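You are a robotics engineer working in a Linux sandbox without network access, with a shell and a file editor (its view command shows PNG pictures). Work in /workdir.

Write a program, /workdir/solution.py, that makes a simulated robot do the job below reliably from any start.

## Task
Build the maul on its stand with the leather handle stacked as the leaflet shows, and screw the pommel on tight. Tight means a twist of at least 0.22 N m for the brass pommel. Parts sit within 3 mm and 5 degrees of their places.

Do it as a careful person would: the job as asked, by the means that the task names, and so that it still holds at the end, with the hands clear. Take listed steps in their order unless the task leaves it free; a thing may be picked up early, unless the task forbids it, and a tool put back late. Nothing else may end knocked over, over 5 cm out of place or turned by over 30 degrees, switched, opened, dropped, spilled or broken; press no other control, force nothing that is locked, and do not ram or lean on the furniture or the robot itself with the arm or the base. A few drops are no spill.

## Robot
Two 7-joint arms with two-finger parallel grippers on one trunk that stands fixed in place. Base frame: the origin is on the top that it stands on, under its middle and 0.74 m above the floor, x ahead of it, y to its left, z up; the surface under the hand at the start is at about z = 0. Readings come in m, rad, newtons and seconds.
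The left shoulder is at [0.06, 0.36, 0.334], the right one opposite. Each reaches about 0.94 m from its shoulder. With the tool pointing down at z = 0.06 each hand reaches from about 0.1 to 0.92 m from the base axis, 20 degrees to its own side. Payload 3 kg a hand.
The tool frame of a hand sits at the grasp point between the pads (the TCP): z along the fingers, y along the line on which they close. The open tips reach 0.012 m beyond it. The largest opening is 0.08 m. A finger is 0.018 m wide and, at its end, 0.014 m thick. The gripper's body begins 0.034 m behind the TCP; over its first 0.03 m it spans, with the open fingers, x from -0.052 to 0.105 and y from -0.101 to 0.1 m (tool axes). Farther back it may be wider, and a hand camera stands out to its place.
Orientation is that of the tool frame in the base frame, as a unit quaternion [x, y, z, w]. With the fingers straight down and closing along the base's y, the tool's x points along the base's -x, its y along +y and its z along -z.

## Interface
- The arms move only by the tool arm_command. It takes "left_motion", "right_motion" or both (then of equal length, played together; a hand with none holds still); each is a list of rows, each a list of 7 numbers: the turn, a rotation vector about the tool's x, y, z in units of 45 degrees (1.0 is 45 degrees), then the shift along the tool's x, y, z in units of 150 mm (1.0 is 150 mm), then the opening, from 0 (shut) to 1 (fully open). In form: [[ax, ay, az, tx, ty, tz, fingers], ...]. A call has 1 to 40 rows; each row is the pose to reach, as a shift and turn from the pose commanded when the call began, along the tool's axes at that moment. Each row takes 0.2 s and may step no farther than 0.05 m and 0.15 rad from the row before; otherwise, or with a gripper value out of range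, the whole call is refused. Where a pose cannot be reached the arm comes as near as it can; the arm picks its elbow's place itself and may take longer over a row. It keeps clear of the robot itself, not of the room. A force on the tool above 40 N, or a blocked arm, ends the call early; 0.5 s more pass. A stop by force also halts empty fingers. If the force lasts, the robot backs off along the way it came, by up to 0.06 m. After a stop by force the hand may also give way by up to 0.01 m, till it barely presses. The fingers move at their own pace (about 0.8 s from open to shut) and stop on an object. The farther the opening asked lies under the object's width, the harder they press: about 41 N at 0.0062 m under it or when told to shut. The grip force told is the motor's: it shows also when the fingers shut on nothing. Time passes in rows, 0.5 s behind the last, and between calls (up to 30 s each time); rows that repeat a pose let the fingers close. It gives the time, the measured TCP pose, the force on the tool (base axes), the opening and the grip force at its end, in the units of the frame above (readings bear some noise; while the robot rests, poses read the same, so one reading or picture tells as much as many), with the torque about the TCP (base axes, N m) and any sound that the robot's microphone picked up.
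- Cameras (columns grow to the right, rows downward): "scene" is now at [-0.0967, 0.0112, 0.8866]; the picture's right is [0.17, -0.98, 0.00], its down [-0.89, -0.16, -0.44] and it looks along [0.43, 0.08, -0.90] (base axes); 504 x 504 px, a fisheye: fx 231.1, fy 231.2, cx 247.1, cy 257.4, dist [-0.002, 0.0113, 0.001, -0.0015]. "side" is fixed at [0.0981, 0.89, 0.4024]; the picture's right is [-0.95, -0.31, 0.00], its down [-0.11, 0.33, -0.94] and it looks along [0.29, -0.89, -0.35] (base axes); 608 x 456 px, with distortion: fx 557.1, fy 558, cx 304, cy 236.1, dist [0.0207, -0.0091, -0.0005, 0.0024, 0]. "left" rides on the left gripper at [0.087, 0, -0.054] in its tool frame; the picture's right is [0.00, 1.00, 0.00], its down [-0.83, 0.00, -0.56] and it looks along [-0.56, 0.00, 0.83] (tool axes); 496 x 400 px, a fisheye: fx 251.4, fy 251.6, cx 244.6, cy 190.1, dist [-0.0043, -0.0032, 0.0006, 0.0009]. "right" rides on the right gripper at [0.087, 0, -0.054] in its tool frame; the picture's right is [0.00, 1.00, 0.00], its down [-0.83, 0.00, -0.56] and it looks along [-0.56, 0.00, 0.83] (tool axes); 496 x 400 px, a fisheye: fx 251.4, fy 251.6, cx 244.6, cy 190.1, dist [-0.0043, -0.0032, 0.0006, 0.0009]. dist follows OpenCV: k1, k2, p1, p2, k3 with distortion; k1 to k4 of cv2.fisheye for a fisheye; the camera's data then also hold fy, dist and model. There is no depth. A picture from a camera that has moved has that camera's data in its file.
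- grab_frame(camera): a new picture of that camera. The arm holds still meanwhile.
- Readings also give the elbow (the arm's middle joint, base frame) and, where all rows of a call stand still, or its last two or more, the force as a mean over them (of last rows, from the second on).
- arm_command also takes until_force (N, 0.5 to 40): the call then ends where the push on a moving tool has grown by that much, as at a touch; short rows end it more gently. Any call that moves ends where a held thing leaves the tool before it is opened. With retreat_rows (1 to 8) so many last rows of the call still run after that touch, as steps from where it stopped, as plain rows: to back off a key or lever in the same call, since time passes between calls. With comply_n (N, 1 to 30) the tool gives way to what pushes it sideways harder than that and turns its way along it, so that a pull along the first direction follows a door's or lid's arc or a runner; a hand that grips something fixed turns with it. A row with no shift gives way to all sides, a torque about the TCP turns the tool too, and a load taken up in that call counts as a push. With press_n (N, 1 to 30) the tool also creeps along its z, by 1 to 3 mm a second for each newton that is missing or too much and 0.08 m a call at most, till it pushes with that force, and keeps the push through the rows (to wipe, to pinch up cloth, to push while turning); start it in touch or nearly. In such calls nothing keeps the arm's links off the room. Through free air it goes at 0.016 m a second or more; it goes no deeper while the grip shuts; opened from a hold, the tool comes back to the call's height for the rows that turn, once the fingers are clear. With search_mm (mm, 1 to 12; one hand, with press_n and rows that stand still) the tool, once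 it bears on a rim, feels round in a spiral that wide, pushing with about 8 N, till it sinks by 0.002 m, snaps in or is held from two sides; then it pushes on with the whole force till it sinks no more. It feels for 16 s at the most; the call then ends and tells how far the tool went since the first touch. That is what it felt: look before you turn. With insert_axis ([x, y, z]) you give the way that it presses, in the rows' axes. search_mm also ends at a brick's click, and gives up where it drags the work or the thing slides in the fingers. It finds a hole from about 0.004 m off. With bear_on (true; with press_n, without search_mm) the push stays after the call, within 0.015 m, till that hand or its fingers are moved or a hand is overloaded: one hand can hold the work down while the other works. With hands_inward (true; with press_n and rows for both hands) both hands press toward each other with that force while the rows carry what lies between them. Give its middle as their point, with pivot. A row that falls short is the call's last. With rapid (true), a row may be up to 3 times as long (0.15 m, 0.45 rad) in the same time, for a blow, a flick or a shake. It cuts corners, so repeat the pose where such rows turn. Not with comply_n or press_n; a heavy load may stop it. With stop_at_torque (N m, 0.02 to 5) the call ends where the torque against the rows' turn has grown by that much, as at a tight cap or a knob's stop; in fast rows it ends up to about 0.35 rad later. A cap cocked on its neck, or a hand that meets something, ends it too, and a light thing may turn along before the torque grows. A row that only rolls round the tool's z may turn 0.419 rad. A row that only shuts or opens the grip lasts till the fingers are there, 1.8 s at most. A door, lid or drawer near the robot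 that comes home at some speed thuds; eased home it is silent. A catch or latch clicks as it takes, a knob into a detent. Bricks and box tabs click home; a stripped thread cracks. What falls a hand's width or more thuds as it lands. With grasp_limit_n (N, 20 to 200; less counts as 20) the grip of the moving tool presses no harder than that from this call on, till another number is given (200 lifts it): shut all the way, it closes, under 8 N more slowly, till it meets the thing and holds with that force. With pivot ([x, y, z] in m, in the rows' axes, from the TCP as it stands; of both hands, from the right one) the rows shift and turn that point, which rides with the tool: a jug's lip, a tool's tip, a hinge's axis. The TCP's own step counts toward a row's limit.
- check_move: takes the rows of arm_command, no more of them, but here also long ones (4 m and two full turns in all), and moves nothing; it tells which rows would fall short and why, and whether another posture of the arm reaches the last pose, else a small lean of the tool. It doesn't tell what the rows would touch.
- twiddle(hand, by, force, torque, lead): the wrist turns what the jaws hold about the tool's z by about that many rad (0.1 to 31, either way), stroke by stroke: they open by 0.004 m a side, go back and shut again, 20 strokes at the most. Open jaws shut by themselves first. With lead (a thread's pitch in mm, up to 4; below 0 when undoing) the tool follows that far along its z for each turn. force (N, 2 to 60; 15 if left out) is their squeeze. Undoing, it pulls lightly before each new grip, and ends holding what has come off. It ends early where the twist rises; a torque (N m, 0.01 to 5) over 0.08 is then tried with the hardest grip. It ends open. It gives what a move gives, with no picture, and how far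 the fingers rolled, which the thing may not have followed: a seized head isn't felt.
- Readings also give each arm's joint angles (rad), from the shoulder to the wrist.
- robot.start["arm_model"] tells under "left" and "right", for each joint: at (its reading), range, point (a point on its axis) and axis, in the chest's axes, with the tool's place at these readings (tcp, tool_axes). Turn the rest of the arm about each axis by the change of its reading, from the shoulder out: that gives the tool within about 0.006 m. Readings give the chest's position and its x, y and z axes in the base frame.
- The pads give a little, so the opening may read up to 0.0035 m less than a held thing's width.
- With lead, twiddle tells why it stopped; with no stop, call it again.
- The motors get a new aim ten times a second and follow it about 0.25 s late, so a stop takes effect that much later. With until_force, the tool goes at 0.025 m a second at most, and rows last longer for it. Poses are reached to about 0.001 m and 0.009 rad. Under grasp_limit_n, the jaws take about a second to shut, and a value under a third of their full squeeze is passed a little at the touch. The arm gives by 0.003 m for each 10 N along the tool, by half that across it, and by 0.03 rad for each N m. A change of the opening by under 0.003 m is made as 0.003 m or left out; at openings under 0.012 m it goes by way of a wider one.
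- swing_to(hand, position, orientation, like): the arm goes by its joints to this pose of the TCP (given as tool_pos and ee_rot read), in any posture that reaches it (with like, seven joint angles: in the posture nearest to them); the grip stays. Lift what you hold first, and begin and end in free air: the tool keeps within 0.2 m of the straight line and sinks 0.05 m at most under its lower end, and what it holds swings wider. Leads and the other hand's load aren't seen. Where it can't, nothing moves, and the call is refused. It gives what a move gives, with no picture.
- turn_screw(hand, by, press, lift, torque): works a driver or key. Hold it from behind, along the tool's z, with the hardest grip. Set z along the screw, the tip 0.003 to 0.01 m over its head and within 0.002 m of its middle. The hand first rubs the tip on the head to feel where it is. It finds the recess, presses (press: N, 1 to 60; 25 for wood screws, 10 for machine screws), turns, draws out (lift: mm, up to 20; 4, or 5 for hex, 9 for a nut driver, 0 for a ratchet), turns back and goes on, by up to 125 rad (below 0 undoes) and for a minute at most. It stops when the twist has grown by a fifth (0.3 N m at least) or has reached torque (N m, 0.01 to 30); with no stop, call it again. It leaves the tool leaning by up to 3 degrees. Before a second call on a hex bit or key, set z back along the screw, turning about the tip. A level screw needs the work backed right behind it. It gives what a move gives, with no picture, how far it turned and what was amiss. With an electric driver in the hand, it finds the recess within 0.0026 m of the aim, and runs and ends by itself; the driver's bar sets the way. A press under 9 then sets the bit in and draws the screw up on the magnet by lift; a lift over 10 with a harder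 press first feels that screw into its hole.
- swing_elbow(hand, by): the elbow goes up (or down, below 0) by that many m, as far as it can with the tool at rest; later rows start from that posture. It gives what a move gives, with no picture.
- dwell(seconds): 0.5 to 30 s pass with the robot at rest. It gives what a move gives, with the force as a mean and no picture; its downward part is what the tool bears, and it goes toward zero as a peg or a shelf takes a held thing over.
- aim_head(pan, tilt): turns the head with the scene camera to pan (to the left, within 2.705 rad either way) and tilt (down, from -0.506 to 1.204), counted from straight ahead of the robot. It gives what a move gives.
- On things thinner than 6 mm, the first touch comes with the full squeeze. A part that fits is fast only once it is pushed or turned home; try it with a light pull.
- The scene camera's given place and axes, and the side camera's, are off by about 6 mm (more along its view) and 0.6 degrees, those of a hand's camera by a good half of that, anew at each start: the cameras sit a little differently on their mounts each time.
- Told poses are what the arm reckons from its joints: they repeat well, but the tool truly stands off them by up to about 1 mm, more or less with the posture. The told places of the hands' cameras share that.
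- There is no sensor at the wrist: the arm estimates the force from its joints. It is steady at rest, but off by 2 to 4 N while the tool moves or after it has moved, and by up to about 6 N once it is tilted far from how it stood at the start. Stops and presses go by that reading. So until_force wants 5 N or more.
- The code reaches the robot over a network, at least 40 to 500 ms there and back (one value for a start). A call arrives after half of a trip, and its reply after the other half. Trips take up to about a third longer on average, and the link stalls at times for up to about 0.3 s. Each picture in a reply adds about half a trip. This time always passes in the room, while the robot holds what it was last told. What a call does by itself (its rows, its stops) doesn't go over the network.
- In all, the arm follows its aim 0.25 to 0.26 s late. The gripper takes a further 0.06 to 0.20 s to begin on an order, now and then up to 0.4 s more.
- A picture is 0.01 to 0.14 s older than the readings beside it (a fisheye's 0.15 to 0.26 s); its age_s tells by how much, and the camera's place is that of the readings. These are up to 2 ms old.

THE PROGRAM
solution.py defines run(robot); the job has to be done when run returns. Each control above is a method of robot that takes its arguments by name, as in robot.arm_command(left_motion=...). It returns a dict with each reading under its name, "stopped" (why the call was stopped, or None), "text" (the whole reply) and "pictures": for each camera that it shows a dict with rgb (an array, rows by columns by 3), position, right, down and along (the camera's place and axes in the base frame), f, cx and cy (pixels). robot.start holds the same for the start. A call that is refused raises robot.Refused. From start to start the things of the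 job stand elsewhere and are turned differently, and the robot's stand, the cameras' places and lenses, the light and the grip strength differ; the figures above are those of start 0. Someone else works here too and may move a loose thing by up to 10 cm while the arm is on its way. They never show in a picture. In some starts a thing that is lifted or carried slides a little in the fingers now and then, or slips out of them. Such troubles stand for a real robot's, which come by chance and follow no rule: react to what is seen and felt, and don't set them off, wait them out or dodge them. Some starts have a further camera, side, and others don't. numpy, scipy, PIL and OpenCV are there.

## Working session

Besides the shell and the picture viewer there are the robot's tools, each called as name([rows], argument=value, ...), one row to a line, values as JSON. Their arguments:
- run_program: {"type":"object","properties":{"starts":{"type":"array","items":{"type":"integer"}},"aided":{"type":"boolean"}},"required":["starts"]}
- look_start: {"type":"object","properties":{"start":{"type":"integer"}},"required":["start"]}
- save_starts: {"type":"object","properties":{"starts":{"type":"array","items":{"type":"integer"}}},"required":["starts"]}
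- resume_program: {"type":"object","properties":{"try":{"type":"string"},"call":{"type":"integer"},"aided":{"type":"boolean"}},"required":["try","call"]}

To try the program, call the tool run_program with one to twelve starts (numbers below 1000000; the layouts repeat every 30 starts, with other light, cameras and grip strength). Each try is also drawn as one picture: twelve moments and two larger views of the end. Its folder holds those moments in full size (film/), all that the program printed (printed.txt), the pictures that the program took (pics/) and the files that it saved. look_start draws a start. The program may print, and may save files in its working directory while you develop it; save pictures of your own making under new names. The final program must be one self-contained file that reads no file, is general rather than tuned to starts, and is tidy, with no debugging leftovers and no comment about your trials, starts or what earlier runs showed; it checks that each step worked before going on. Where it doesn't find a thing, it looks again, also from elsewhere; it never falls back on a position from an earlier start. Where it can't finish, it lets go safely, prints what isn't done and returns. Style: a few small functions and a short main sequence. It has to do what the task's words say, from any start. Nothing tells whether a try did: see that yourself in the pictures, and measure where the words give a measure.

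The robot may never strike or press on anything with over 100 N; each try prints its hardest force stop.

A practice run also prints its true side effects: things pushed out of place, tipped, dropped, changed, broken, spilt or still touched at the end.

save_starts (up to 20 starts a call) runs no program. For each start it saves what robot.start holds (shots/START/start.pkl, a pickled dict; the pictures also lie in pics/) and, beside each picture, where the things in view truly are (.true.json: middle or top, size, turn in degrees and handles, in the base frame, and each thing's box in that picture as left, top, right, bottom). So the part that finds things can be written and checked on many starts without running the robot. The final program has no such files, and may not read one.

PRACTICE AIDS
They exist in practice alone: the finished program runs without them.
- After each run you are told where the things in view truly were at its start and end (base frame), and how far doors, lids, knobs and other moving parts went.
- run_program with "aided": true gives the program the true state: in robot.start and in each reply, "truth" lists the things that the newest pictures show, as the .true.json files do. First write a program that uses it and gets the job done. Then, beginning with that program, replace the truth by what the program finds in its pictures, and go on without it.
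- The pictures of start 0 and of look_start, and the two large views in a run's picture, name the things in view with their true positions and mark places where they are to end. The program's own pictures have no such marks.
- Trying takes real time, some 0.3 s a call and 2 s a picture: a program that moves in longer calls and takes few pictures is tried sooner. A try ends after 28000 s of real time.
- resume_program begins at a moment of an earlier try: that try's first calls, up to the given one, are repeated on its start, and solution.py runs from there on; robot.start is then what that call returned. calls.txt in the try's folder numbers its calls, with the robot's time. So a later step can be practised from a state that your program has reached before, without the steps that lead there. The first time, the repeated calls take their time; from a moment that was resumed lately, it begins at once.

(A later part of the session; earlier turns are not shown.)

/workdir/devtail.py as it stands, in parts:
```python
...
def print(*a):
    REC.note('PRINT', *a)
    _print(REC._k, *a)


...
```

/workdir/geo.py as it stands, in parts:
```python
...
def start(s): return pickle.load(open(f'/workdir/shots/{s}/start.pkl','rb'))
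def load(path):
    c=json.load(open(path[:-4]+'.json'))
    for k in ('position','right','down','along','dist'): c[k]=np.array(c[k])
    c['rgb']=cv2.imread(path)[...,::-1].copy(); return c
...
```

```bash
cd /workdir && cat src/g_shop.py src/h_hold.py
```

```text
# ---------------------------------------------------------------- the bench and what is on it

LEAFLET = ['rod', 'head', 'bolster', 'black disc', 'turquoise spacer', 'tan disc', 'natural disc', 'red spacer', 'tan disc',
           'red spacer', 'natural disc', 'tan disc', 'turquoise spacer', 'black disc', 'washer', 'pommel']
SOCKET, RIM, TIP, PITCH = 0.018, 0.025, 0.225, 0.0015


class Shop:
    """The robot, and what it knows of the bench."""

    def __init__(self, robot):
        self.robot, self.readings = robot, dict(robot.start)
        self.room = find_room(View(robot.start['pictures']['scene']))
        self.arms = self.left, self.right = Arm(self, 'left'), Arm(self, 'right')
        self.maul, self.level, self.built = Thing('stand', np.zeros(3)), SOCKET, []
        self.loose, self.surveyed, self.heights, self.spots, self.unrest = [], False, None, None, 0

    def call(self, name, **arguments):
        try:
            reply = getattr(self.robot, name)(**arguments)
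        except self.robot.Refused as refusal:
            raise Blocked(str(refusal)) from None
        self.readings.update(reply)
        for arm in self.arms:
            if arm.held and arm.read('width') < 0.6 * arm.held.width:
                kind, arm.held = arm.held.kind, None
                raise Trouble(f'the {kind} slipped out of the fingers')
        return reply

    def posts(self, but=None):
        """Upright cylinders that hold all things on the bench."""
        x, y, _ = self.maul.p
        maul = [(x, y, 0.06, RIM), (x, y, 0.028, self.level), (x, y, 0.006, TIP if self.built else RIM)]
        if not self.surveyed:
            return np.array([(0.35, 0.0, 1.0, TIP)])
        return np.concatenate([thing.posts() for thing in self.loose if thing is not but] + [maul] * (but is not self.maul) + [np.zeros((0, 4))])

    def floor(self, points):
        """The height of the bench, a board or the stand under points."""
        cells = ((points[..., :2] - self.room.grid(0.0)[0, 0, :2]) / CELL).round().astype(int).clip(0, np.subtract(self.heights.shape, 1))
        return self.heights[cells[..., 0], cells[..., 1]]

    def add(self, kind):
        """Note that a part has come to rest on the maul."""
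        prisms = [(radius, self.level + low, self.level + high, sides) for radius, low, high, sides in KINDS[kind][1]]
        self.maul = replace(self.maul, extra=(*self.maul.extra, *prisms))
        self.level = prisms[0 if kind == 'rod' else -1][2]
        self.built.append(kind)

    def chart(self, views):
        """Map the boards, the stand and the free spots on the mat."""
        grid = self.room.grid(BOARD)
        shares = colour_maps(views, self.room, grid)[0]
        self.heights = np.zeros(grid.shape[:2], np.float32)
        for colour, height, area in (('wood', BOARD, 2500), ('blue', RIM, 1000)):
            patches = cv2.morphologyEx((shares[colour] > 0.5).astype(np.uint8), cv2.MORPH_OPEN, np.ones((3, 3)))
            for edge in cv2.findContours(patches, cv2.RETR_EXTERNAL, cv2.CHAIN_APPROX_SIMPLE)[0]:
                if cv2.contourArea(edge) > area:
                    cv2.fillConvexPoly(self.heights, cv2.convexHull(edge), height)
        self.heights = cv2.dilate(self.heights, np.ones((3, 3)))
        bare = cv2.morphologyEx((shares['mat'] > 0.5).astype(np.uint8), cv2.MORPH_CLOSE, np.ones((4, 4)))
        free = (CELL * cv2.distanceTransform(bare, cv2.DIST_L2, 3) > 0.04) & self.room.holds(grid, 0.07)
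        self.spots = grid[::15, ::15][free[::15, ::15]] * (1, 1, 0)

    def take_stock(self, views):
        """Find the stand and the parts that are still loose."""
        stands = sightings(views, self.room, ['blue'])['blue']
        if not stands:
            raise Trouble('the stand is not in view')
        self.maul = fit(views, replace(self.maul, p=stands[0][1]))
        views = [view.behind(self.maul.balls()) for view in views] if self.built else views
        self.chart(views)
        wanted = LEAFLET[len(self.built):]
        self.loose = []
        for colour, found in sightings(views, self.room, {KINDS[kind][0] for kind in wanted}).items():
            kinds = [kind for kind in wanted if KINDS[kind][0] == colour]
            found = [(score, point) for score, point in found if not self.built or norm((point - self.maul.p)[:2]) > 0.05][:len(kinds) + 1]
            fits = [{kind: fit(views, Thing(kind, point)) for kind in set(kinds)} for _, point in found]
            merit = [{kind: thing.score + 0.3 * score for kind, thing in one.items()} for one, (score, _) in zip(fits, found)]
            slots = kinds + [None] * (len(found) - len(kinds))
            chosen = max(permutations(slots, len(found)), key=lambda order: sum(m.get(kind, 0) for m, kind in zip(merit, order)))
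            self.loose += [replace(one[kind], score=m[kind]) for one, m, kind in zip(fits, merit, chosen) if kind]
        self.surveyed = True


def raise_hands(shop):
    """Draw the hands straight up from the work, and bring the arms to rest."""
    for arm in shop.arms:
        if arm.p[2] < TIP + 0.05:
            arm.move(np.r_[arm.p[:2], TIP + 0.06])
    for arm in shop.arms:
        arm.swing(arm.rest)


def survey(shop, offset=0.0):
    """Look the whole bench over with the hands' cameras; gives each arm's pictures."""
    left, right = shop.room.left, shop.room.right
    aims = {shop.left: [(0.5, left - 0.22), (0.3, left - 0.13), (0.3, left - 0.42)],
            shop.right: [(0.33, right + 0.22), (0.17, -0.14), (0.4, right + 0.48)]}
    shop.surveyed = False
    views = {arm: [arm.look_at(np.r_[point + offset * RANDOM.normal(size=2), 0.0], 0.39) for point in aims[arm]] for arm in shop.arms}
    shop.take_stock(sum(views.values(), []))
    return views


def calibrate(shop, arm, views):
    """Find how a hand's camera sits on its mount, from the stand seen from several sides; gives the pictures put right."""
    sign = np.sign(arm.shoulder[1])
    close = [arm.look_at(shop.maul.p + RIM * UP, 0.18, (-sign * yaw, lean)) for yaw, lean in ((1.5, 0.0), (0.5, 0.75), (-0.7, 0.0), (0.3, -0.15))]
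    stand, used = shop.maul, close + views

    def model(x):
        return [view.mounted(x[6:]) for view in used], *moved(stand.p, stand.R, x)
    x = adjust(model, stand.shape, np.array([.004, .004, .001, 0, 0, .05] + [.003] * 3 + [.006] * 3), (9, 7, 5, 3, 2, 1.5, 1.5))
    used, p, R = model(x)
    scores = [support([view], stand.shape, p, R)[0] for view in used[:len(close)]]
    NOTE('calib', arm.side, x * 1e3, scores)
    if min(scores) < 0.4:
        raise Trouble('the pictures of the stand do not agree')
    arm.mount += x[6:]
    return used[len(close):]


def prepare(shop):
    views = survey(shop)
    shop.take_stock(sum((calibrate(shop, arm, views[arm]) for arm in shop.arms[::-1]), []))


# ---------------------------------------------------------------- picking up and setting down

LEANS = np.radians([0, 15, 30, 42, 55, 68])
DEPTHS = {'rod': 0.018, 'head': 0.008, 'pommel': 0.002}
HOVER, PLAY = 0.05, 0.014


def finger_ends(width, p, R):
    """The corners of the finger tips, shut on that width and opened from it."""
    corners = [(x, side * (width / 2 + y), 0.012, 0) for x in (-0.009, 0.009) for side in (-1, 1) for y in (0, PLAY / 2 + 0.014)]
    return placed(np.array(corners), p, R)[..., :3]


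def top_grips(thing):
    """Tool poses that take a standing thing from above, and their costs."""
    yaws, leans = pairs(YAWS, LEANS)
    p = thing.top - DEPTHS.get(thing.kind, -0.001) * thing.axis
    return np.tile(p, (len(yaws), 1)), thing.R @ tool(yaws, leans), 1.5 * leans ** 2


def side_grips(rod):
    """Tool poses that take the lying rod by its foot, or by its shaft so that it can be stood up; and their costs."""
    if rod.by_foot:
        along, leans = pairs([0.0045], np.radians([90, 105, 120, 135, 150, -75, -90, -105, -120, -135]))
    else:
        along, leans = np.array([(s, np.radians(lean)) for s in (0.07, 0.085, 0.1, 0.12) for lean in (80, 87, -66, -75) if lean > 0 or s > 0.09]).T
    frame = turn(2, np.arctan2(rod.axis[1], rod.axis[0])) @ turn(1, rod.tilt)
    return rod.p + along[:, None] * rod.axis, frame @ tool(np.pi * (leans > 0), leans), 15 * along


def grips(shop, thing):
    """The grips on a thing, raised till the fingers clear the bench: poses and costs."""
    p, R, cost = side_grips(thing) if thing.lies else top_grips(thing)
    way = UP if thing.lies else thing.axis
    ends = finger_ends(thing.width, p, R)
    lift = (shop.floor(ends) + 0.002 - ends[..., 2]).max(-1).clip(0) / way[2]
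    rim = thing.height if thing.kind == 'rod' else thing.shape[0][2]
    hold = (0.011 if thing.lies else rim - ((ends - thing.p) @ way).min(-1)) - lift
    good = hold > 0.0035
    return (p + lift[:, None] * way)[good], R[good], (cost + 300 * (0.01 - hold).clip(0))[good]


def plan_pick(shop, thing):
    """The better placed arm, its ranked postures for a first look at a thing, and the poses over each grip."""
    p, R, cost = grips(shop, thing)
    hover, plans = p - HOVER * R[..., 2], []
    for arm in sorted(shop.arms, key=lambda arm: norm(arm.shoulder - thing.p)):
        aside = hover + 0.03 * UP + 0.055 * unit((arm.shoulder + (0.35, 0, 0) - thing.p) * (1, 1, 0))
        choices = arm.choose(aside, R, [hover - aside, p - aside], shop.posts(thing), fingers(thing.width + PLAY), cost + 1.5 * len(plans))
        plans.append((choices[0][0] if choices else np.inf, arm, choices))
        if plans[0][0] < 1.5:
            break
    return *min(plans, key=lambda plan: plan[0])[1:], hover, R


def approach(shop, thing):
    """Bring a hand over a thing; gives the arm and two pictures from different places."""
    thing.by_foot = False
    arm, choices, hover, R = plan_pick(shop, thing)
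    if thing.lies and not choices:
        thing.by_foot = True
        arm, choices, hover, R = plan_pick(shop, thing)
    k = arm.take_up(choices)
    views = [arm.look()]
    arm.opening = min(thing.width + 0.04, 0.08)
    arm.reach(hover[k], R[k])
    return arm, [arm.look()] + views


def recognise(shop, thing, views):
    """Bring a loose thing's pose up to date from close pictures, the newest first; tells whether they agree on it."""
    def agreement(guess):
        return min(support([view], guess.shape, guess.p, guess.R)[0] for view in views)
    if thing.lies:
        points, guess = [], best_shift(views, thing, 0.006, 0.001)
        guesses = [refine(views, guess, [.003, .003, .002, .03, .03, .03], reaches=(8, 6, 4, 3, 2))]
    else:
        others = np.array([other.p for other in [shop.maul, *shop.loose] if other is not thing])
        points = [point for _, point in sightings(views[:1], shop.room, [thing.colour], thing.p[:2], 0.16)[thing.colour]]
        points = sorted((point for point in points if norm((others - point)[:, :2]).min() > 0.025), key=lambda point: norm(point - thing.p))[:1]
        guesses = [fit(views, replace(thing, p=point)) for point in [thing.p if thing.kind == 'rod' else thing.top, *points]]
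    seen = max(guesses, key=agreement)
    agreed = agreement(seen) > 0.3
    NOTE('seen', thing.kind, seen, views, thing, agreement(seen))
    if not agreed and not points:
        raise Trouble(f'the {thing.kind} is not where it was')
    seen = seen if agreed else fit(views[:1], replace(thing, p=points[0]))
    thing.p, thing.R = seen.p, seen.R
    return agreed


def lift_out(shop, arm, thing):
    """Lift what the hand has gripped; a lying rod is drawn back from the rack and the wall as well."""
    over = max(thing.top[1] - shop.room.left, thing.top[0] - shop.room.far + 0.06, 0) * thing.lies
    back = -over * unit(thing.axis * (1, 1, 0))
    for shift in (0.3 * back - 0.03 * arm.R[:, 2], 0.06 * UP, 0.7 * back):
        if shift.any():
            arm.move(arm.p + shift, step=0.015)


def pick(shop, thing):
    """Take a loose thing and lift it; gives the arm that holds it."""
    for _ in range(4):
        arm, views = approach(shop, thing)
        if not recognise(shop, thing, views):
            continue
        p, R, cost = grips(shop, thing)
        spin = angle_between(R, arm.R)
        near = np.nonzero((spin < 0.3) & (norm(p - HOVER * R[..., 2] - arm.p) < 0.025))[0]
        choices = arm.choose(p[near], R[near], [], shop.posts(thing), fingers(thing.width + PLAY), (cost + 3 * spin)[near], -0.003)
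        if choices:
            break
    else:
        raise Trouble(f'no grip on the {thing.kind}')
    p, R = p[near[choices[0][1]]], R[near[choices[0][1]]]
    arm.opening = thing.width + PLAY
    arm.reach(p - 0.03 * R[:, 2], R)
    arm.reach(p, R, step=0.005, until_force=8)
    width = arm.grip(0.0)
    if not -0.0055 < width - thing.width < 0.003:
        arm.grip(min(max(width, thing.width) + PLAY, 0.08))
        raise Trouble(f'the fingers did not get the {thing.kind}')
    arm.held = thing.within(arm.p, arm.R)
    arm.held.p[1] = 0
    shop.loose.remove(thing)
    lift_out(shop, arm, thing)
    return arm


def carrying(held, p, R):
    """The tool poses that give a held thing these poses."""
    R = R @ held.R.T
    return p - R @ held.p, R


def resting_places(shop, arm, tilt):
    """Tool poses that leave the held thing on a free spot of the mat, upright or lying, where it is easy to take again."""
    spots, yaws = pairs(shop.spots[::len(shop.spots) // 50 + 1], YAWS[::2])
    upward = (arm.R @ arm.held.R)[2] if tilt else (-1, 0)
    R = turn(2, yaws) @ turn(1, tilt) @ turn(2, np.pi - np.arctan2(upward[1], upward[0]))
    p = spots + 0.022 * np.sin(tilt) * UP
    body = placed(Thing(arm.held.kind, np.zeros(3)).balls(), p, R)
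    hand = placed(np.array([[-0.11 * np.sin(tilt), 0, 0.07 if tilt else 0.2, 0.1]]), p, R)
    spare = np.minimum.reduce([gap for part in (body, hand) for gap in (shop.room.gap(part), post_gap(part, np.r_[shop.posts(), TRUNK]))])
    shoulder = (arm.shoulder - spots) * (1, 1, 0)
    cost = 25 * (0.07 - spare).clip(0) + 15 * (0.35 - norm(shoulder)).clip(0) - (R[..., 2] * unit(shoulder)).sum(-1)
    return *carrying(arm.held, p[spare > 0.015], R[spare > 0.015]), cost[spare > 0.015]


def set_down(shop, arm):
    """Leave what a hand holds on the mat: lying if it is held by the foot, else upright."""
    held = arm.held
    p, R, cost = resting_places(shop, arm, np.radians(95) * held.by_foot)
    away = 0.03 * UP - 0.05 * R[..., 2]
    k = arm.take_up(arm.choose(p + 0.06 * UP, R, [-0.06 * UP, away - 0.06 * UP], hand=fingers(held.width + PLAY), cost=cost))
    arm.reach(p[k] + 0.02 * UP, R[k])
    arm.move(p[k] - 0.008 * UP, step=0.002, until_force=6)
    shop.loose.append(held.out_of(p[k], R[k]))
    arm.grip(min(held.width + 0.03, 0.08))
    arm.move(arm.p + away[k], step=0.015)


def fetch(shop, kind):
    """Get a part of that kind into a hand from above, standing it up first if it lies."""
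    for _ in range(4):
        things = [thing for thing in shop.loose if thing.kind == kind]
        if not things:
            raise Trouble(f'no {kind} in view')
        thing = best(things)
        arm = pick(shop, thing)
        if not thing.lies:
            return arm
        set_down(shop, arm)
    raise Trouble(f'the {kind} does not stand')
```

```bash
cd /workdir && cat src/i_build.py src/z_main.py; cat devtail.py build.py rec.py dry.py t.py t2.py
```

```text
# ---------------------------------------------------------------- building

def in_hand(arm, view):
    """The held part as a picture shows it: where it was gripped, unless it has slid down or tipped between the pads."""
    held = arm.held.out_of(arm.p, arm.R)
    across = unit(np.cross(arm.R[:, 1], held.axis))
    axes = np.c_[across, np.cross(held.axis, across), held.axis]
    pivot, give = min((arm.p - held.p) @ held.axis, held.height), min(0.0015 / held.height, 0.09)
    shifts = np.mgrid[-2.1:2.2:0.7, -2:2.1:0.5, -11:2.1:1].reshape(3, -1).T / 1000
    guesses = []
    for tip in range(-4, 5):
        p, R = moved(held.p, held.R, np.array([0, 0, 0, 0, give * tip, 0]), axes, pivot)
        doubts = abs(shifts) @ (8, 4, 3) + 0.01 * abs(tip)
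        scores = support([view], held.shape, p, R, shifts @ axes.T) - doubts
        k = scores.argmax()
        guesses.append((replace(held, p=p + axes @ shifts[k], R=R, score=scores[k]), doubts[k]))
    guesses = sorted(guesses, key=lambda guess: -guess[0].score)[:3]
    fits = [(refine([view], guess, [.0005, .0005, .0005, .3 * give, .3 * give, .03], axes, pivot), doubt) for guess, doubt in guesses]
    seen = max(fits, key=lambda one: one[0].score - one[1])[0]
    if seen.kind != 'rod':
        seen.p = seen.p + axes @ (axes.T @ (held.top - seen.top) * (0.5, 1, 0))
    return seen


def measure(shop, arm):
    """From one picture, bring up to date how the part sits in the fingers and where the maul stands."""
    view = arm.look()
    held = in_hand(arm, view)
    view = view.behind(held.balls())
    maul = refine([view], best_shift([view], shop.maul, 0.006, 0.001), [.002, .002, 0, 0, 0, .02 * (not shop.built)])
    NOTE('measure', arm, view, held, maul)
    NOTE('prior', arm.held.out_of(arm.p, arm.R))
    if min(held.score, maul.score) < 0.27:
        raise Trouble(f'the {held.kind} or the stand is not where it should be')
    arm.held, shop.maul = held.within(arm.p, arm.R), maul


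def upright(shop, arm):
    """The turn of the held part that is nearest to its present one and fits the stand."""
    R = shop.maul.R @ turn(2, np.radians(np.arange(0, 360, 60 if arm.held.kind == 'rod' else 1)))
    return R[angle_between(R, arm.R @ arm.held.R).argmin()]


def present(shop, arm, mouth, depth):
    """Hold the part a little over and beyond the place where it goes on, so that the camera sees both."""
    held = arm.held
    turns = shop.maul.R @ turn(2, YAWS[::4] if held.kind == 'rod' else YAWS)
    p, R = carrying(held, shop.maul.p + (mouth + 0.015) * UP, turns)
    aside = -(held.radius + 0.028) * unit(R[..., 0] * (1, 1, 0))
    arm.take_up(arm.choose(p + aside, R, [-aside, -aside - (depth + 0.015) * UP], shop.posts(shop.maul), fingers(held.width + PLAY)))


def drop_height(shop, arm):
    """How low the held part's underside may go, for the fingers and the palm to stay clear."""
    p, R = carrying(arm.held, np.zeros(3), np.eye(3))
    if arm.held.kind in ('rod', 'pommel'):
        return shop.level - 0.002 * (arm.held.kind == 'rod')
    return max(shop.level + 0.0015 - min(finger_ends(arm.held.width, p, R)[:, 2].min(), 0), TIP - 0.025 - p[2])


def put_on(shop, arm):
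    """Lower the held part into the socket or onto the rod, feeling round if it meets the rim."""
    mouth, step, sunk = (TIP, 0.0025, 0.004) if shop.built else (RIM, 0.0012, 0.002)
    for _ in range(2):
        present(shop, arm, mouth, mouth - drop_height(shop, arm))
        measure(shop, arm)
        p, R = carrying(arm.held, shop.maul.p, upright(shop, arm))
        arm.reach(p + (mouth + 0.015) * UP, R)
        for shift in [np.zeros(3), *(step * circle(np.arange(6) * np.pi / 3))]:
            arm.move(p + shift + (mouth + 0.006) * UP, R)
            arm.move(p + shift + drop_height(shop, arm) * UP, R, step=0.002, until_force=6)
            NOTE('lowered', arm.held.kind, (arm.p - p) * 1e3, arm.read('contact_force'))
            if arm.p[2] - p[2] < mouth - sunk:
                return
        arm.reach(p + (mouth + 0.015) * UP, R)
    raise Trouble(f'the {arm.held.kind} does not go on')


def sits_right(shop, view, kind):
    """Whether the rod stands down in the socket, or the top of the stack has this part's colour rather than the last one's."""
    if kind == 'rod':
        down, up = [best_shift([view], Thing(kind, shop.maul.p + z * UP, shop.maul.R), 0.002, 0.0005) for z in (SOCKET, RIM)]
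        NOTE('seat', view, down, up)
        return down.score > max(up.score, 0.27)
    part = Thing(kind, shop.maul.p + shop.level * UP)
    points = part.p + part.shape[0][2] * UP + 0.7 * part.radius * circle(np.arange(60))
    gaps = dict(zip(COLOURS, colour_gaps(view, np.median(view.colours(points[view.shows(points)]), 0))))
    NOTE('top', kind, view, gaps[part.colour], gaps[KINDS[shop.built[-1]][0]], min(gaps, key=gaps.get))
    return gaps[part.colour] < gaps[KINDS[shop.built[-1]][0]]


def build_on(shop, kind):
    """Fetch the next part and put it on the maul."""
    arm = fetch(shop, kind)
    put_on(shop, arm)
    arm.grip(min(arm.held.width + 0.02, 0.08))
    arm.reach(np.r_[arm.p[:2], TIP + 0.05])
    if not sits_right(shop, arm.look(), kind) and not sits_right(shop, arm.look_at(shop.maul.p + TIP * UP, 0.15), kind):
        raise Trouble(f'the {kind} is not on the stack')
    shop.add(kind)


def grip_pommel(shop):
    """Put the better placed hand round the pommel from straight above, aiming by its camera."""
    R, p = tool(YAWS), shop.maul.p + (TIP + 0.06) * UP
    plans = [(arm.choose(np.tile(p, (len(R), 1)), R, [-0.06 * UP], shop.posts(shop.maul)), arm) for arm in shop.arms]
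    choices, arm = min(plans, key=lambda plan: plan[0][0][0] if plan[0] else np.inf)
    R = R[arm.take_up(choices)]
    arm.grip(0.05)
    views = [arm.look()]
    arm.reach(p - 0.025 * UP, R)
    views.append(arm.look())
    guesses = [best_shift(views, Thing('pommel', shop.maul.p + (TIP - depth) * UP), 0.004, 0.0005) for depth in (0.003, 0.006, 0.009, 0.012)]
    pommel = refine(views, best(guesses), [.002, .002, .002, .03, .03, 0])
    NOTE('pommel', views, pommel)
    if pommel.score < 0.3:
        raise Trouble('the pommel is not on the rod')
    arm.reach(pommel.top - 0.002 * UP, R, step=0.004, until_force=8)
    return arm


def roll(arm, angle, step=0.4, **options):
    """Turn the hand about the rod; shut fingers follow the thread down."""
    lead = PITCH / (2 * np.pi) * (arm.opening == 0)
    angles = np.linspace(0, angle, int(abs(angle) / step) + 2)[1:]
    rows = [[0, 0, part / (np.pi / 4), 0, 0, part * lead / 0.15, arm.opening / 0.08] for part in angles]
    return arm.shop.call('arm_command', **{f'{arm.side}_motion': rows}, **options)


def tighten(shop):
    """Screw the pommel down, stroke by stroke, till it is tight."""
    arm = grip_pommel(shop)
    for stroke in range(7):
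        roll(arm, -2.2 - arm.q[6] * arm.sign[6])
        arm.grip(0.0)
        if stroke in (1, 6):
            for limit in (0.1, 0.15, 0.2, 0.25, 0.3, 0.35, 0.4):
                before = arm.read('ft_torque')[2]; q = arm.q[6]
                reply = roll(arm, 0.4, 0.08, stop_at_torque=limit)
                NOTE('test', stroke, limit, before, arm.read('ft_torque')[2], 'turned %.2f' % (arm.q[6] - q), reply['stopped'], arm.read('grasp_force'))
        before = arm.read('ft_torque')[2]
        reply = roll(arm, 2.2 - arm.q[6] * arm.sign[6], stop_at_torque=0.45)
        after = arm.read('ft_torque')[2]
        arm.grip(0.046)
        NOTE('stroke', stroke, before, after, arm.read('ft_torque')[2], arm.q[6], reply['stopped'], arm.p)
    arm.reach(arm.p + 0.035 * UP)
    view = arm.look()
    NOTE('pommel', view, refine([view], Thing('pommel', shop.maul.p + (TIP - 0.0115) * UP), [.001, .001, .003, .03, .03, 0]))


# ---------------------------------------------------------------- the job

def let_go(shop):
    """Set down whatever a hand still holds, and take the hands away."""
    for arm in shop.arms:
        if arm.held:
            arm.move(arm.p + 0.04 * UP)
            set_down(shop, arm)
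        elif arm.opening < 0.02:
            arm.grip(0.05)
    raise_hands(shop)


def persist(shop, step, *arguments):
    """Do a step; if it fails, clear the hands, look at the bench anew and try again."""
    for attempt in range(4):
        shop.unrest = attempt
        try:
            if attempt:
                let_go(shop)
                survey(shop, 0.02 * (attempt - 1))
            return step(shop, *arguments)
        except Trouble as trouble:
            print(f'{trouble}; trying again' if attempt < 3 else trouble)
    raise Trouble('giving up')


def run(robot):
    shop = Shop(robot)
    try:
        persist(shop, prepare)
        for kind in LEAFLET:
            persist(shop, build_on, kind)
        persist(shop, tighten)
        print('The maul is built and its pommel is tight.')
    except Trouble:
        print('Not done:', ', '.join(LEAFLET[len(shop.built):] + ['tightening the pommel']))
    try:
        let_go(shop)
    except Trouble as trouble:
        print(trouble)


# ======== dev only
import sys, os, pickle, time, traceback
sys.path.insert(0, '/workdir')
from rec import Rec
np.set_printoptions(precision=4, suppress=True, linewidth=200)
REC, SHOP = None, None
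_print = print


def print(*a):
    REC.note('PRINT', *a)
    _print(REC._k, *a)


def _truth(thing):
    word = {'rod': 'rod', 'head': 'head', 'stand': 'stand', 'bolster': 'bolster', 'washer': 'washer', 'pommel': 'pommel'}.get(thing.kind, thing.kind.split()[0])
    mid = thing.p + thing.axis * (thing.height / 2 if thing.kind != 'stand' else 0.0125)
    c = [np.array(t['centre']) - mid for t in REC.things if word in t['name']]
    return min(c, key=norm) * 1e3 if c else None


def _crop(v, th, label):
    pts, n = contour(v, th.shape, th.p, th.R); uv = v.project(th.p + pts @ th.R.T)
    if len(uv): c = (uv.min(0) + uv.max(0)) / 2; size = max(np.ptp(uv, axis=0).max() * 0.7, 20)
    else: c = v.project(th.p); size = 40
    k = 150 / size; M = np.array([[-k, 0, 150 + k * c[0]], [0, -k, 150 + k * c[1]]])
    im = cv2.warpAffine(v.picture['rgb'], M, (300, 300), flags=cv2.INTER_CUBIC)
    for u in uv: cv2.circle(im, tuple(((M @ [*u, 1]) * 16).astype(int).tolist()), 14, (255, 0, 255), -1, cv2.LINE_AA, 4)
    for i, l in enumerate(label.split('\n')): cv2.putText(im, l, (3, 13 + 14 * i), 0, 0.42, (255, 255, 0), 1)
    return im


def NOTE(tag, *a):
    try:
        views = [v for x in a for v in (x if isinstance(x, list) else [x]) if isinstance(v, View)]
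        things = [x for x in a if isinstance(x, Thing)]
        txt = []
        for x in a:
            if isinstance(x, Thing):
                e = _truth(x)
                txt.append('[%s p%s tilt%.1f sc%.2f%s]' % (x.kind, x.p, np.degrees(x.tilt), x.score, '' if e is None else ' err%s' % e.round(1)))
            elif isinstance(x, Arm): txt.append(x.side)
            elif isinstance(x, View) or isinstance(x, list) and x and isinstance(x[0], View): pass
            else: txt.append(str(np.round(x, 3) if isinstance(x, (np.ndarray, float, list)) else x))
        REC.note('   NOTE', REC._k, tag, *txt)
        os.makedirs('crops', exist_ok=True)
        for i, th in enumerate(things[:1] if tag == 'seen' else things):
            for j, v in enumerate(views):
                e = _truth(th)
                lab = '%d %s %s\nsc%.2f tilt%.0f\n%s' % (REC._k, tag, th.kind, th.score, np.degrees(th.tilt), '' if e is None else e.round(1))
                cv2.imwrite('crops/%03d_%s_%d%d.png' % (REC._k, tag, i, j), _crop(v, th, lab)[..., ::-1])
    except Exception:
        REC.note('NOTE failed', traceback.format_exc())


def _snapshot(shop):
    os.makedirs('state', exist_ok=True)
    d = lambda t: None if t is None else dict(t.__dict__)
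    pickle.dump(dict(room=shop.room.__dict__, maul=d(shop.maul), level=shop.level, built=shop.built, loose=[d(t) for t in shop.loose], surveyed=shop.surveyed,
                     heights=shop.heights, spots=shop.spots, arms=[(a.opening, d(a.held), a.mount) for a in shop.arms]), open('state/%03d.pkl' % REC._k, 'wb'))


_persist = persist


def persist(shop, step, *arguments):
    REC.note('STEP', REC._k, step.__name__, *arguments)
    _snapshot(shop)
    return _persist(shop, step, *arguments)


_run = run


def run(robot):
    global REC
    REC = Rec(robot, 900, 1300)
    try:
        _run(REC)
    except Exception:
        print(traceback.format_exc())
    _print('calls', REC._k, 'real %.0f' % (time.time() - REC._t0), 'cpu %.0f' % time.process_time())
import glob,sys,re
src=''.join(open(f).read() for f in sorted(glob.glob('/workdir/src/[a-z]_*.py')))
mode=sys.argv[1] if len(sys.argv)>1 else 'dev'
if mode=='final':
    src=''.join(l for l in src.splitlines(True) if not l.strip().startswith('NOTE('))
else:
    src+=open('/workdir/devtail.py').read()
    if len(sys.argv)>2: src+=open(sys.argv[2]).read()
open('/workdir/solution.py','w').write(src)
compile(src,'solution.py','exec'); print(mode,len(src.splitlines()),'lines')
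import time,sys,os,pickle
import numpy as np
class Rec:
    """dev wrapper: limits calls and real time, logs calls, stores pictures with readings and truth"""
    def __init__(s, robot, calls=600, seconds=900):
        s._r, s._n, s._t0, s._t = robot, calls, time.time(), time.time()+seconds
        s.start, s.Refused, s.last, s._k = robot.start, robot.Refused, dict(robot.start), 0
        s.things=robot.start.get('truth',[])
        s._log=open('log.txt','w'); s._all=open('all.pkl','wb'); os.makedirs('rec',exist_ok=True)
    def note(s,*a): print(*a,file=s._log,flush=True)
    def __getattr__(s, name):
        def f(**kw):
            s._n -= 1; s._k+=1
            if s._n < 0 or time.time() > s._t: raise SystemExit('guard')
            fr=sys._getframe(1); names=[]
            while fr and fr.f_code.co_name!='run': names.append(fr.f_code.co_name); fr=fr.f_back
            tag='<'.join(n for n in names if n not in('call','<listcomp>','<lambda>','<genexpr>'))
            t=time.time()
            try: r=getattr(s._r, name)(**kw)
            except s.Refused as e:
                s.note(s._k,name,tag,'REFUSED',e); s._k-=1; raise
            s.last.update({k:v for k,v in r.items() if k!='pictures'})
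            if 'truth' in r: s.things=r['truth']
            pickle.dump((s._k,name,tag,kw,{k:v for k,v in r.items() if k not in('pictures','truth')}),s._all); s._all.flush()
            side=kw.get('hand') or kw.get('camera') or ('left' if 'left_motion' in kw else 'right')
            if name=='grab_frame':
                pickle.dump(dict(pic=r['pictures'][side],tag=tag,side=side,read={k:v for k,v in s.last.items() if k not in('pictures','text')}),open('rec/%03d.pkl'%s._k,'wb'))
                s.note(s._k,'PIC',side,tag)
            else:
                ex=[l for l in r['text'].split('\n') if not l.startswith(('left_','right_','chest','head pan','time:','left joints','right joints'))]
                g=lambda k:r.get(side+'_'+k)
                s.note(s._k,'t=%s'%r.get('time'),'real %.0f'%(time.time()-s._t0),name,side,tag,g('tool_pos'),'w',g('width'),'F',g('contact_force'),'q',g('joint angles') if name=='swing_to' else '',('OFF',np.round(kw['like'],2).tolist()) if 'like' in kw and abs(np.subtract(kw['like'],g('joint angles'))).max()>0.15 else '',{k:v for k,v in kw.items() if 'motion' not in k and k not in('hand','position','like','orientation')} or '',' | '.join(ex)[:400])
            return r
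        return f
import dev
from data import *
M=pickle.load(open('mounts.pkl','rb'))
class Fake:
    class Refused(Exception): pass
    def __init__(s,st): s.start=st; s.swings=0; s.w=0.03
    def state(s,arm,q):
        p,R=arm.frames(q)[-1]; return {arm.side+'_joint angles':q,arm.side+'_tool_pos':p,arm.side+'_ee_rot':Rotation.from_matrix(R).as_quat(),'stopped':None}
    def swing_to(s,hand,like,**k): s.swings+=1; return s.state(getattr(s.shop,hand),np.array(like))
    def arm_command(s,**k):
        side='left' if 'left_motion' in k else 'right'; arm=getattr(s.shop,side); r=np.array(k[side+'_motion'][-1])
        p=arm.p+arm.R@r[3:6]*0.15; R=arm.R@Rotation.from_rotvec(r[:3]*np.pi/4).as_matrix()
        Q=arm.postures(p,R); d=norm(Q-arm.q)
        if np.isnan(d).all(): print('   !no IK',p); return {'stopped':None}
        if np.nanmin(d)>2.2: print('   !jump %.1f'%np.nanmin(d),p.round(2))
        return {**s.state(arm,Q[np.nanargmin(d)]),side+'_width':max(r[6]*0.08,s.w)}
def setup(run):
    f=Fake(geo.start(num(run)%30)); S=f.shop=Shop(f); V=[view(d,M[run,d['side']]) for d in recs(run)[:6]]
    S.take_stock(V); return f,S
def cached(run):
    fn=f'/tmp/stock_{run}.pkl'
    f=Fake(geo.start(num(run)%30)); S=f.shop=Shop(f)
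    if not os.path.exists(fn):
        _,S0=setup(run); pickle.dump((S0.maul.__dict__,[t.__dict__ for t in S0.loose],S0.heights,S0.spots),open(fn,'wb'))
    m,l,S.heights,S.spots=pickle.load(open(fn,'rb')); S.maul=Thing(**m); S.loose=[Thing(**t) for t in l]; S.surveyed=True
    return f,S
if __name__=='__main__':
  dev.Arm.look=lambda s:None; dev.recognise=lambda shop,th,v:setattr(shop.robot,'w',th.width) or True; dev.measure=lambda *a:None; dev.sits_right=lambda *a:True
  for run in RUNS:
    if len(sys.argv)>1 and str(num(run)) not in sys.argv[1:]: continue
    t0=time.time(); f,S=cached(run); print(run[9:],end=' '); raise_hands(S); out=[]
    op=dev.pick
    def pk(shop,th):
        f.w=th.width; a=op(shop,th); l=np.degrees(np.arccos(np.clip(-a.held.R[2,2],-1,1))); (l>45 or th.kind=='rod' or a.shoulder[1]*th.p[1]<0) and out.append('%s%s%d'%(th.kind[:3],a.side[0].upper(),l)); return a
    dev.pick=pk
    for k in LEAFLET:
        try: build_on(S,k)
        except Trouble as e:
            import traceback; out.append('FAIL %s: %s %s'%(k,e,[x.name for x in traceback.extract_tb(e.__traceback__)][-2])); c=[t for t in S.loose if t.kind==k]; c and S.loose.remove(best(c)); S.add(k)
            for a in S.arms: a.held=None
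            raise_hands(S)
    dev.pick=op
    print(' '.join(out),'swings',f.swings,'%.0fs'%(time.time()-t0))
from dry import *
def terms(arm,q,posts,hand):
    b=arm.body(q,hand); S=arm.shop
    return np.array([S.room.gap(b[...,3:,:])-.012,(b[...,2]-b[...,3]).min(-1),post_gap(b[...,6:,:],TRUNK)-0.042,ball_gap(b[...,:6,:],b[...,11:,:])-.015,ball_gap(b[...,3:,:],arm.other.body(arm.other.rest))-.02,post_gap(b[...,6:,:],posts)-.004])
if __name__=='__main__':
  for run in RUNS:
    f,S=cached(run); raise_hands(S)
    for th in S.loose:
        if th.kind=='rod': continue
        arm,ch,hover,R=plan_pick(S,th)
        if ch and ch[0][0]<3: continue
        print(run[9:],th.kind,th.p.round(3),'tilt %.0f toward %.0f'%(np.degrees(th.tilt),np.degrees(np.arctan2(th.axis[1],th.axis[0]))),'left %.2f right %.2f'%(S.room.left,S.room.right),'cost %.1f'%ch[0][0] if ch else None, 'grips',len(R))
        p,R,c=grips(S,th)
        for arm in S.arms:
            Q=arm.postures(p,R); i,j=np.nonzero(~np.isnan(Q).any(-1))
            if not len(i): continue
            T=terms(arm,Q[i,j],S.posts(th),fingers(th.width+PLAY)); m=T.min(0); seen=set()
            for k in np.argsort(-m):
                if i[k] in seen: continue
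                seen.add(i[k]); L=th.R.T@R[i[k]]
                print('     ',arm.side,'lean %.0f'%np.degrees(np.arccos(-L[2,2])),'z',R[i[k]][:,2].round(2),(T[:,k]*1e3).round().astype(int))
                if len(seen)>1: break
from dry import *
import re
S=Shop(Fake(geo.start(3)))
D=[d for f in glob.glob('runs/020*/probe.pkl') for d in pickle.load(open(f,'rb'))]
rows=[]; from collections import Counter; C=Counter()
for d in D:
    m=re.search(r'\(row (\d+): ([^;]*); short by ([\d.]+) m and ([\d.]+) rad',d['text'])
    if not m: C['ok']+=1; continue
    k=int(m.group(1)); why=m.group(2); C[d['own'],why]+=1
    u=unit(d['goal']-d['p']); p=d['p']+(d['goal']-d['p'])*k/40-u*float(m.group(3))
    arm=getattr(S,d['side']); Q=arm.postures(p,d['R']); dd=norm(Q-d['q'])
    q=Q[np.nanargmin(dd)] if not np.isnan(dd).all() else None
    g=placed(np.r_[GRIPPER,fingers(0.048)],p,d['R']); gg=np.array([post_gap(b[None],TRUNK) for b in g])
    base=arm.shoulder*(1,1 if d['own'] else -1,0)
    rows.append(dict(d,k=k,why=why,pb=p,qb=q,gap=gg.min(),ball=gg.argmin(),c=g[gg.argmin()],base=base))
print(C)
pickle.dump(rows,open('/tmp/probe_rows.pkl','wb'))
for own in (False,True):
  for why in set(r['why'] for r in rows):
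    for name,sel in (('wrist',range(4)),('hand',range(4,9)),('palm',range(9,18)),('cam',(18,19)),('other',range(20,40))):
        g=np.array([r['gap'] for r in rows if r['own']==own and r['why']==why and r['ball'] in sel and r['k']>1])*1e3
        if len(g): print(own,why,name,len(g),np.percentile(g,[0,10,25,50,75,90,100]).round())
import matplotlib; matplotlib.use('Agg'); import matplotlib.pyplot as plt
```

```bash
cd /workdir && ls runs/019_start3 runs/019_start3/film && python t2.py 2>&1 | head -40
```

```text
runs/019_start3:
calls.txt
crops
film
film.png
log.txt
pics
printed.txt
rec
solution.py
state

runs/019_start3/film:
00_0s.png
01_39s.png
02_92s.png
03_117s.png
04_148s.png
05_189s.png
06_265s.png
07_328s.png
08_407s.png
09_504s.png
10_695s.png
11_831s.png
Counter({(True, "the arm would meet the robot's body"): 395, (False, "the arm would meet the robot's body"): 154, (False, 'the arm would meet the other arm'): 111, (True, 'joint 4 at its end (1 is at the shoulder)'): 44, 'ok': 4, (True, 'joint 4, 5 at its end (1 is at the shoulder)'): 3, (True, "the arm can't take that pose from this posture"): 2, (True, 'joint 1, 3 at its end (1 is at the shoulder)'): 2, (True, 'joint 1 at its end (1 is at the shoulder)'): 2, (True, 'joint 1, 5 at its end (1 is at the shoulder)'): 1, (True, 'joint 3, 5 at its end (1 is at the shoulder)'): 1, (True, 'joint 3, 4 at its end (1 is at the shoulder)'): 1})
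False the arm would meet the robot's body wrist 32 [ 1. 13. 18. 28. 32. 37. 40.]
False the arm would meet the robot's body hand 98 [25. 32. 36. 38. 39. 39. 41.]
False the arm would meet the robot's body palm 18 [32. 32. 34. 36. 39. 41. 43.]
False the arm would meet the robot's body other 6 [37. 37. 37. 38. 39. 40. 41.]
False the arm would meet the other arm wrist 62 [ 2. 35. 51. 68. 72. 76. 81.]
False the arm would meet the other arm hand 41 [32. 37. 39. 46. 57. 64. 66.]
False the arm would meet the other arm palm 1 [37. 37. 37. 37. 37. 37. 37.]
False the arm would meet the other arm other 7 [42. 48. 54. 58. 59. 61. 62.]
True joint 3, 5 at its end (1 is at the shoulder) wrist 1 [39. 39. 39. 39. 39. 39. 39.]
True joint 1, 3 at its end (1 is at the shoulder) other 2 [47. 47. 48. 49. 50. 51. 52.]
True the arm can't take that pose from this posture wrist 2 [68. 71. 75. 82. 88. 92. 95.]
True the arm would meet the robot's body wrist 148 [ 8. 27. 47. 67. 82. 83. 85.]
True the arm would meet the robot's body hand 113 [20. 34. 39. 42. 70. 76. 81.]
True the arm would meet the robot's body palm 97 [32. 34. 37. 41. 45. 56. 78.]
True the arm would meet the robot's body cam 6 [31. 32. 35. 42. 49. 54. 58.]
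True the arm would meet the robot's body other 30 [22. 27. 36. 39. 40. 45. 51.]
True joint 3, 4 at its end (1 is at the shoulder) wrist 1 [37. 37. 37. 37. 37. 37. 37.]
True joint 1 at its end (1 is at the shoulder) other 2 [38. 39. 40. 42. 43. 44. 45.]
True joint 4, 5 at its end (1 is at the shoulder) wrist 3 [ 6.  7.  8. 11. 11. 11. 12.]
True joint 4 at its end (1 is at the shoulder) wrist 9 [10. 31. 71. 77. 79. 88. 88.]
True joint 4 at its end (1 is at the shoulder) hand 12 [39. 59. 64. 71. 82. 83. 83.]
True joint 4 at its end (1 is at the shoulder) palm 22 [34. 38. 40. 48. 56. 64. 67.]
True joint 4 at its end (1 is at the shoulder) other 1 [42. 42. 42. 42. 42. 42. 42.]
True joint 1, 5 at its end (1 is at the shoulder) wrist 1 [43. 43. 43. 43. 43. 43. 43.]
Traceback (most recent call last):
  File "/workdir/t2.py", line 23, in <module>
    import matplotlib; matplotlib.use('Agg'); import matplotlib.pyplot as plt
    ^^^^^^^^^^^^^^^^^
ModuleNotFoundError: No module named 'matplotlib'
```

View /workdir/start0/pics/000_side.png

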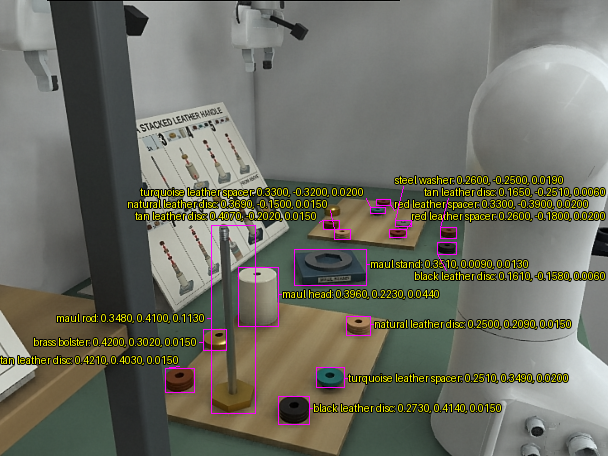

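```bash
cd /workdir && python -c "
import pickle,cv2,numpy as np,glob
ims=[]
for s in range(30):
    st=pickle.load(open(f'shots/{s}/start.pkl','rb'))
    if 'side' in st['pictures']:
        print(s,np.round(st['pictures']['side']['position'],2),np.round(st['pictures']['side']['along'],2))
st=pickle.load(open('shots/0/start.pkl','rb'))
im=st['pictures']['side']['rgb']
a=cv2.resize(im[0:110,0:160],None,fx=5,fy=5,interpolation=cv2.INTER_CUBIC); b=cv2.resize(im[0:110,200:320],None,fx=5,fy=5,interpolation=cv2.INTER_CUBIC)
cv2.imwrite('v/m.png',np.hstack([a,b])[...,::-1])
"
```

```text
0 [0.1  0.89 0.4 ] [ 0.29 -0.89 -0.35]
1 [0.01 1.02 0.41] [ 0.25 -0.91 -0.34]
2 [0.04 0.94 0.47] [ 0.37 -0.83 -0.42]
3 [0.17 0.88 0.49] [ 0.28 -0.85 -0.45]
4 [0.11 0.98 0.45] [ 0.11 -0.91 -0.4 ]
5 [-0.64  0.93  0.64] [ 0.66 -0.63 -0.41]
6 [0.18 1.07 0.53] [ 0.22 -0.87 -0.45]
7 [0.02 0.99 0.37] [ 0.25 -0.92 -0.29]
8 [0.04 0.96 0.38] [ 0.39 -0.87 -0.3 ]
9 [-0.02  1.    0.46] [ 0.28 -0.88 -0.4 ]
10 [-0.01  0.98  0.42] [ 0.31 -0.88 -0.35]
11 [0.04 0.98 0.38] [ 0.25 -0.92 -0.31]
12 [0.22 0.97 0.52] [ 0.19 -0.87 -0.46]
13 [0.06 0.94 0.48] [ 0.23 -0.89 -0.4 ]
14 [0.   1.37 0.43] [ 0.17 -0.95 -0.25]
15 [0.05 0.91 0.35] [ 0.2  -0.94 -0.29]
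16 [-0.06 -0.04  1.2 ] [ 0.19  0.05 -0.98]
17 [ 0.09 -0.05  1.21] [ 0.07  0.02 -1.  ]
18 [0.05 1.03 0.35] [ 0.2  -0.94 -0.27]
19 [ 0.14 -0.08  1.16] [ 0.15 -0.02 -0.99]
20 [-0.35  0.8   0.49] [ 0.58 -0.7  -0.41]
21 [-0.57  0.99  0.68] [ 0.6  -0.66 -0.45]
22 [0.22 0.93 0.52] [ 0.16 -0.87 -0.47]
23 [0.19 0.94 0.35] [ 0.04 -0.96 -0.27]
24 [-0.07  0.01  1.15] [ 0.28 -0.   -0.96]
25 [0.02 0.01 1.13] [ 0.11  0.02 -0.99]
26 [0.18 1.04 0.42] [ 0.17 -0.93 -0.32]
27 [-0.51  0.94  0.68] [ 0.56 -0.69 -0.45]
28 [0.2  0.85 0.54] [ 0.16 -0.85 -0.51]
29 [-0.04 -0.06  1.12] [ 0.21  0.03 -0.98]
```

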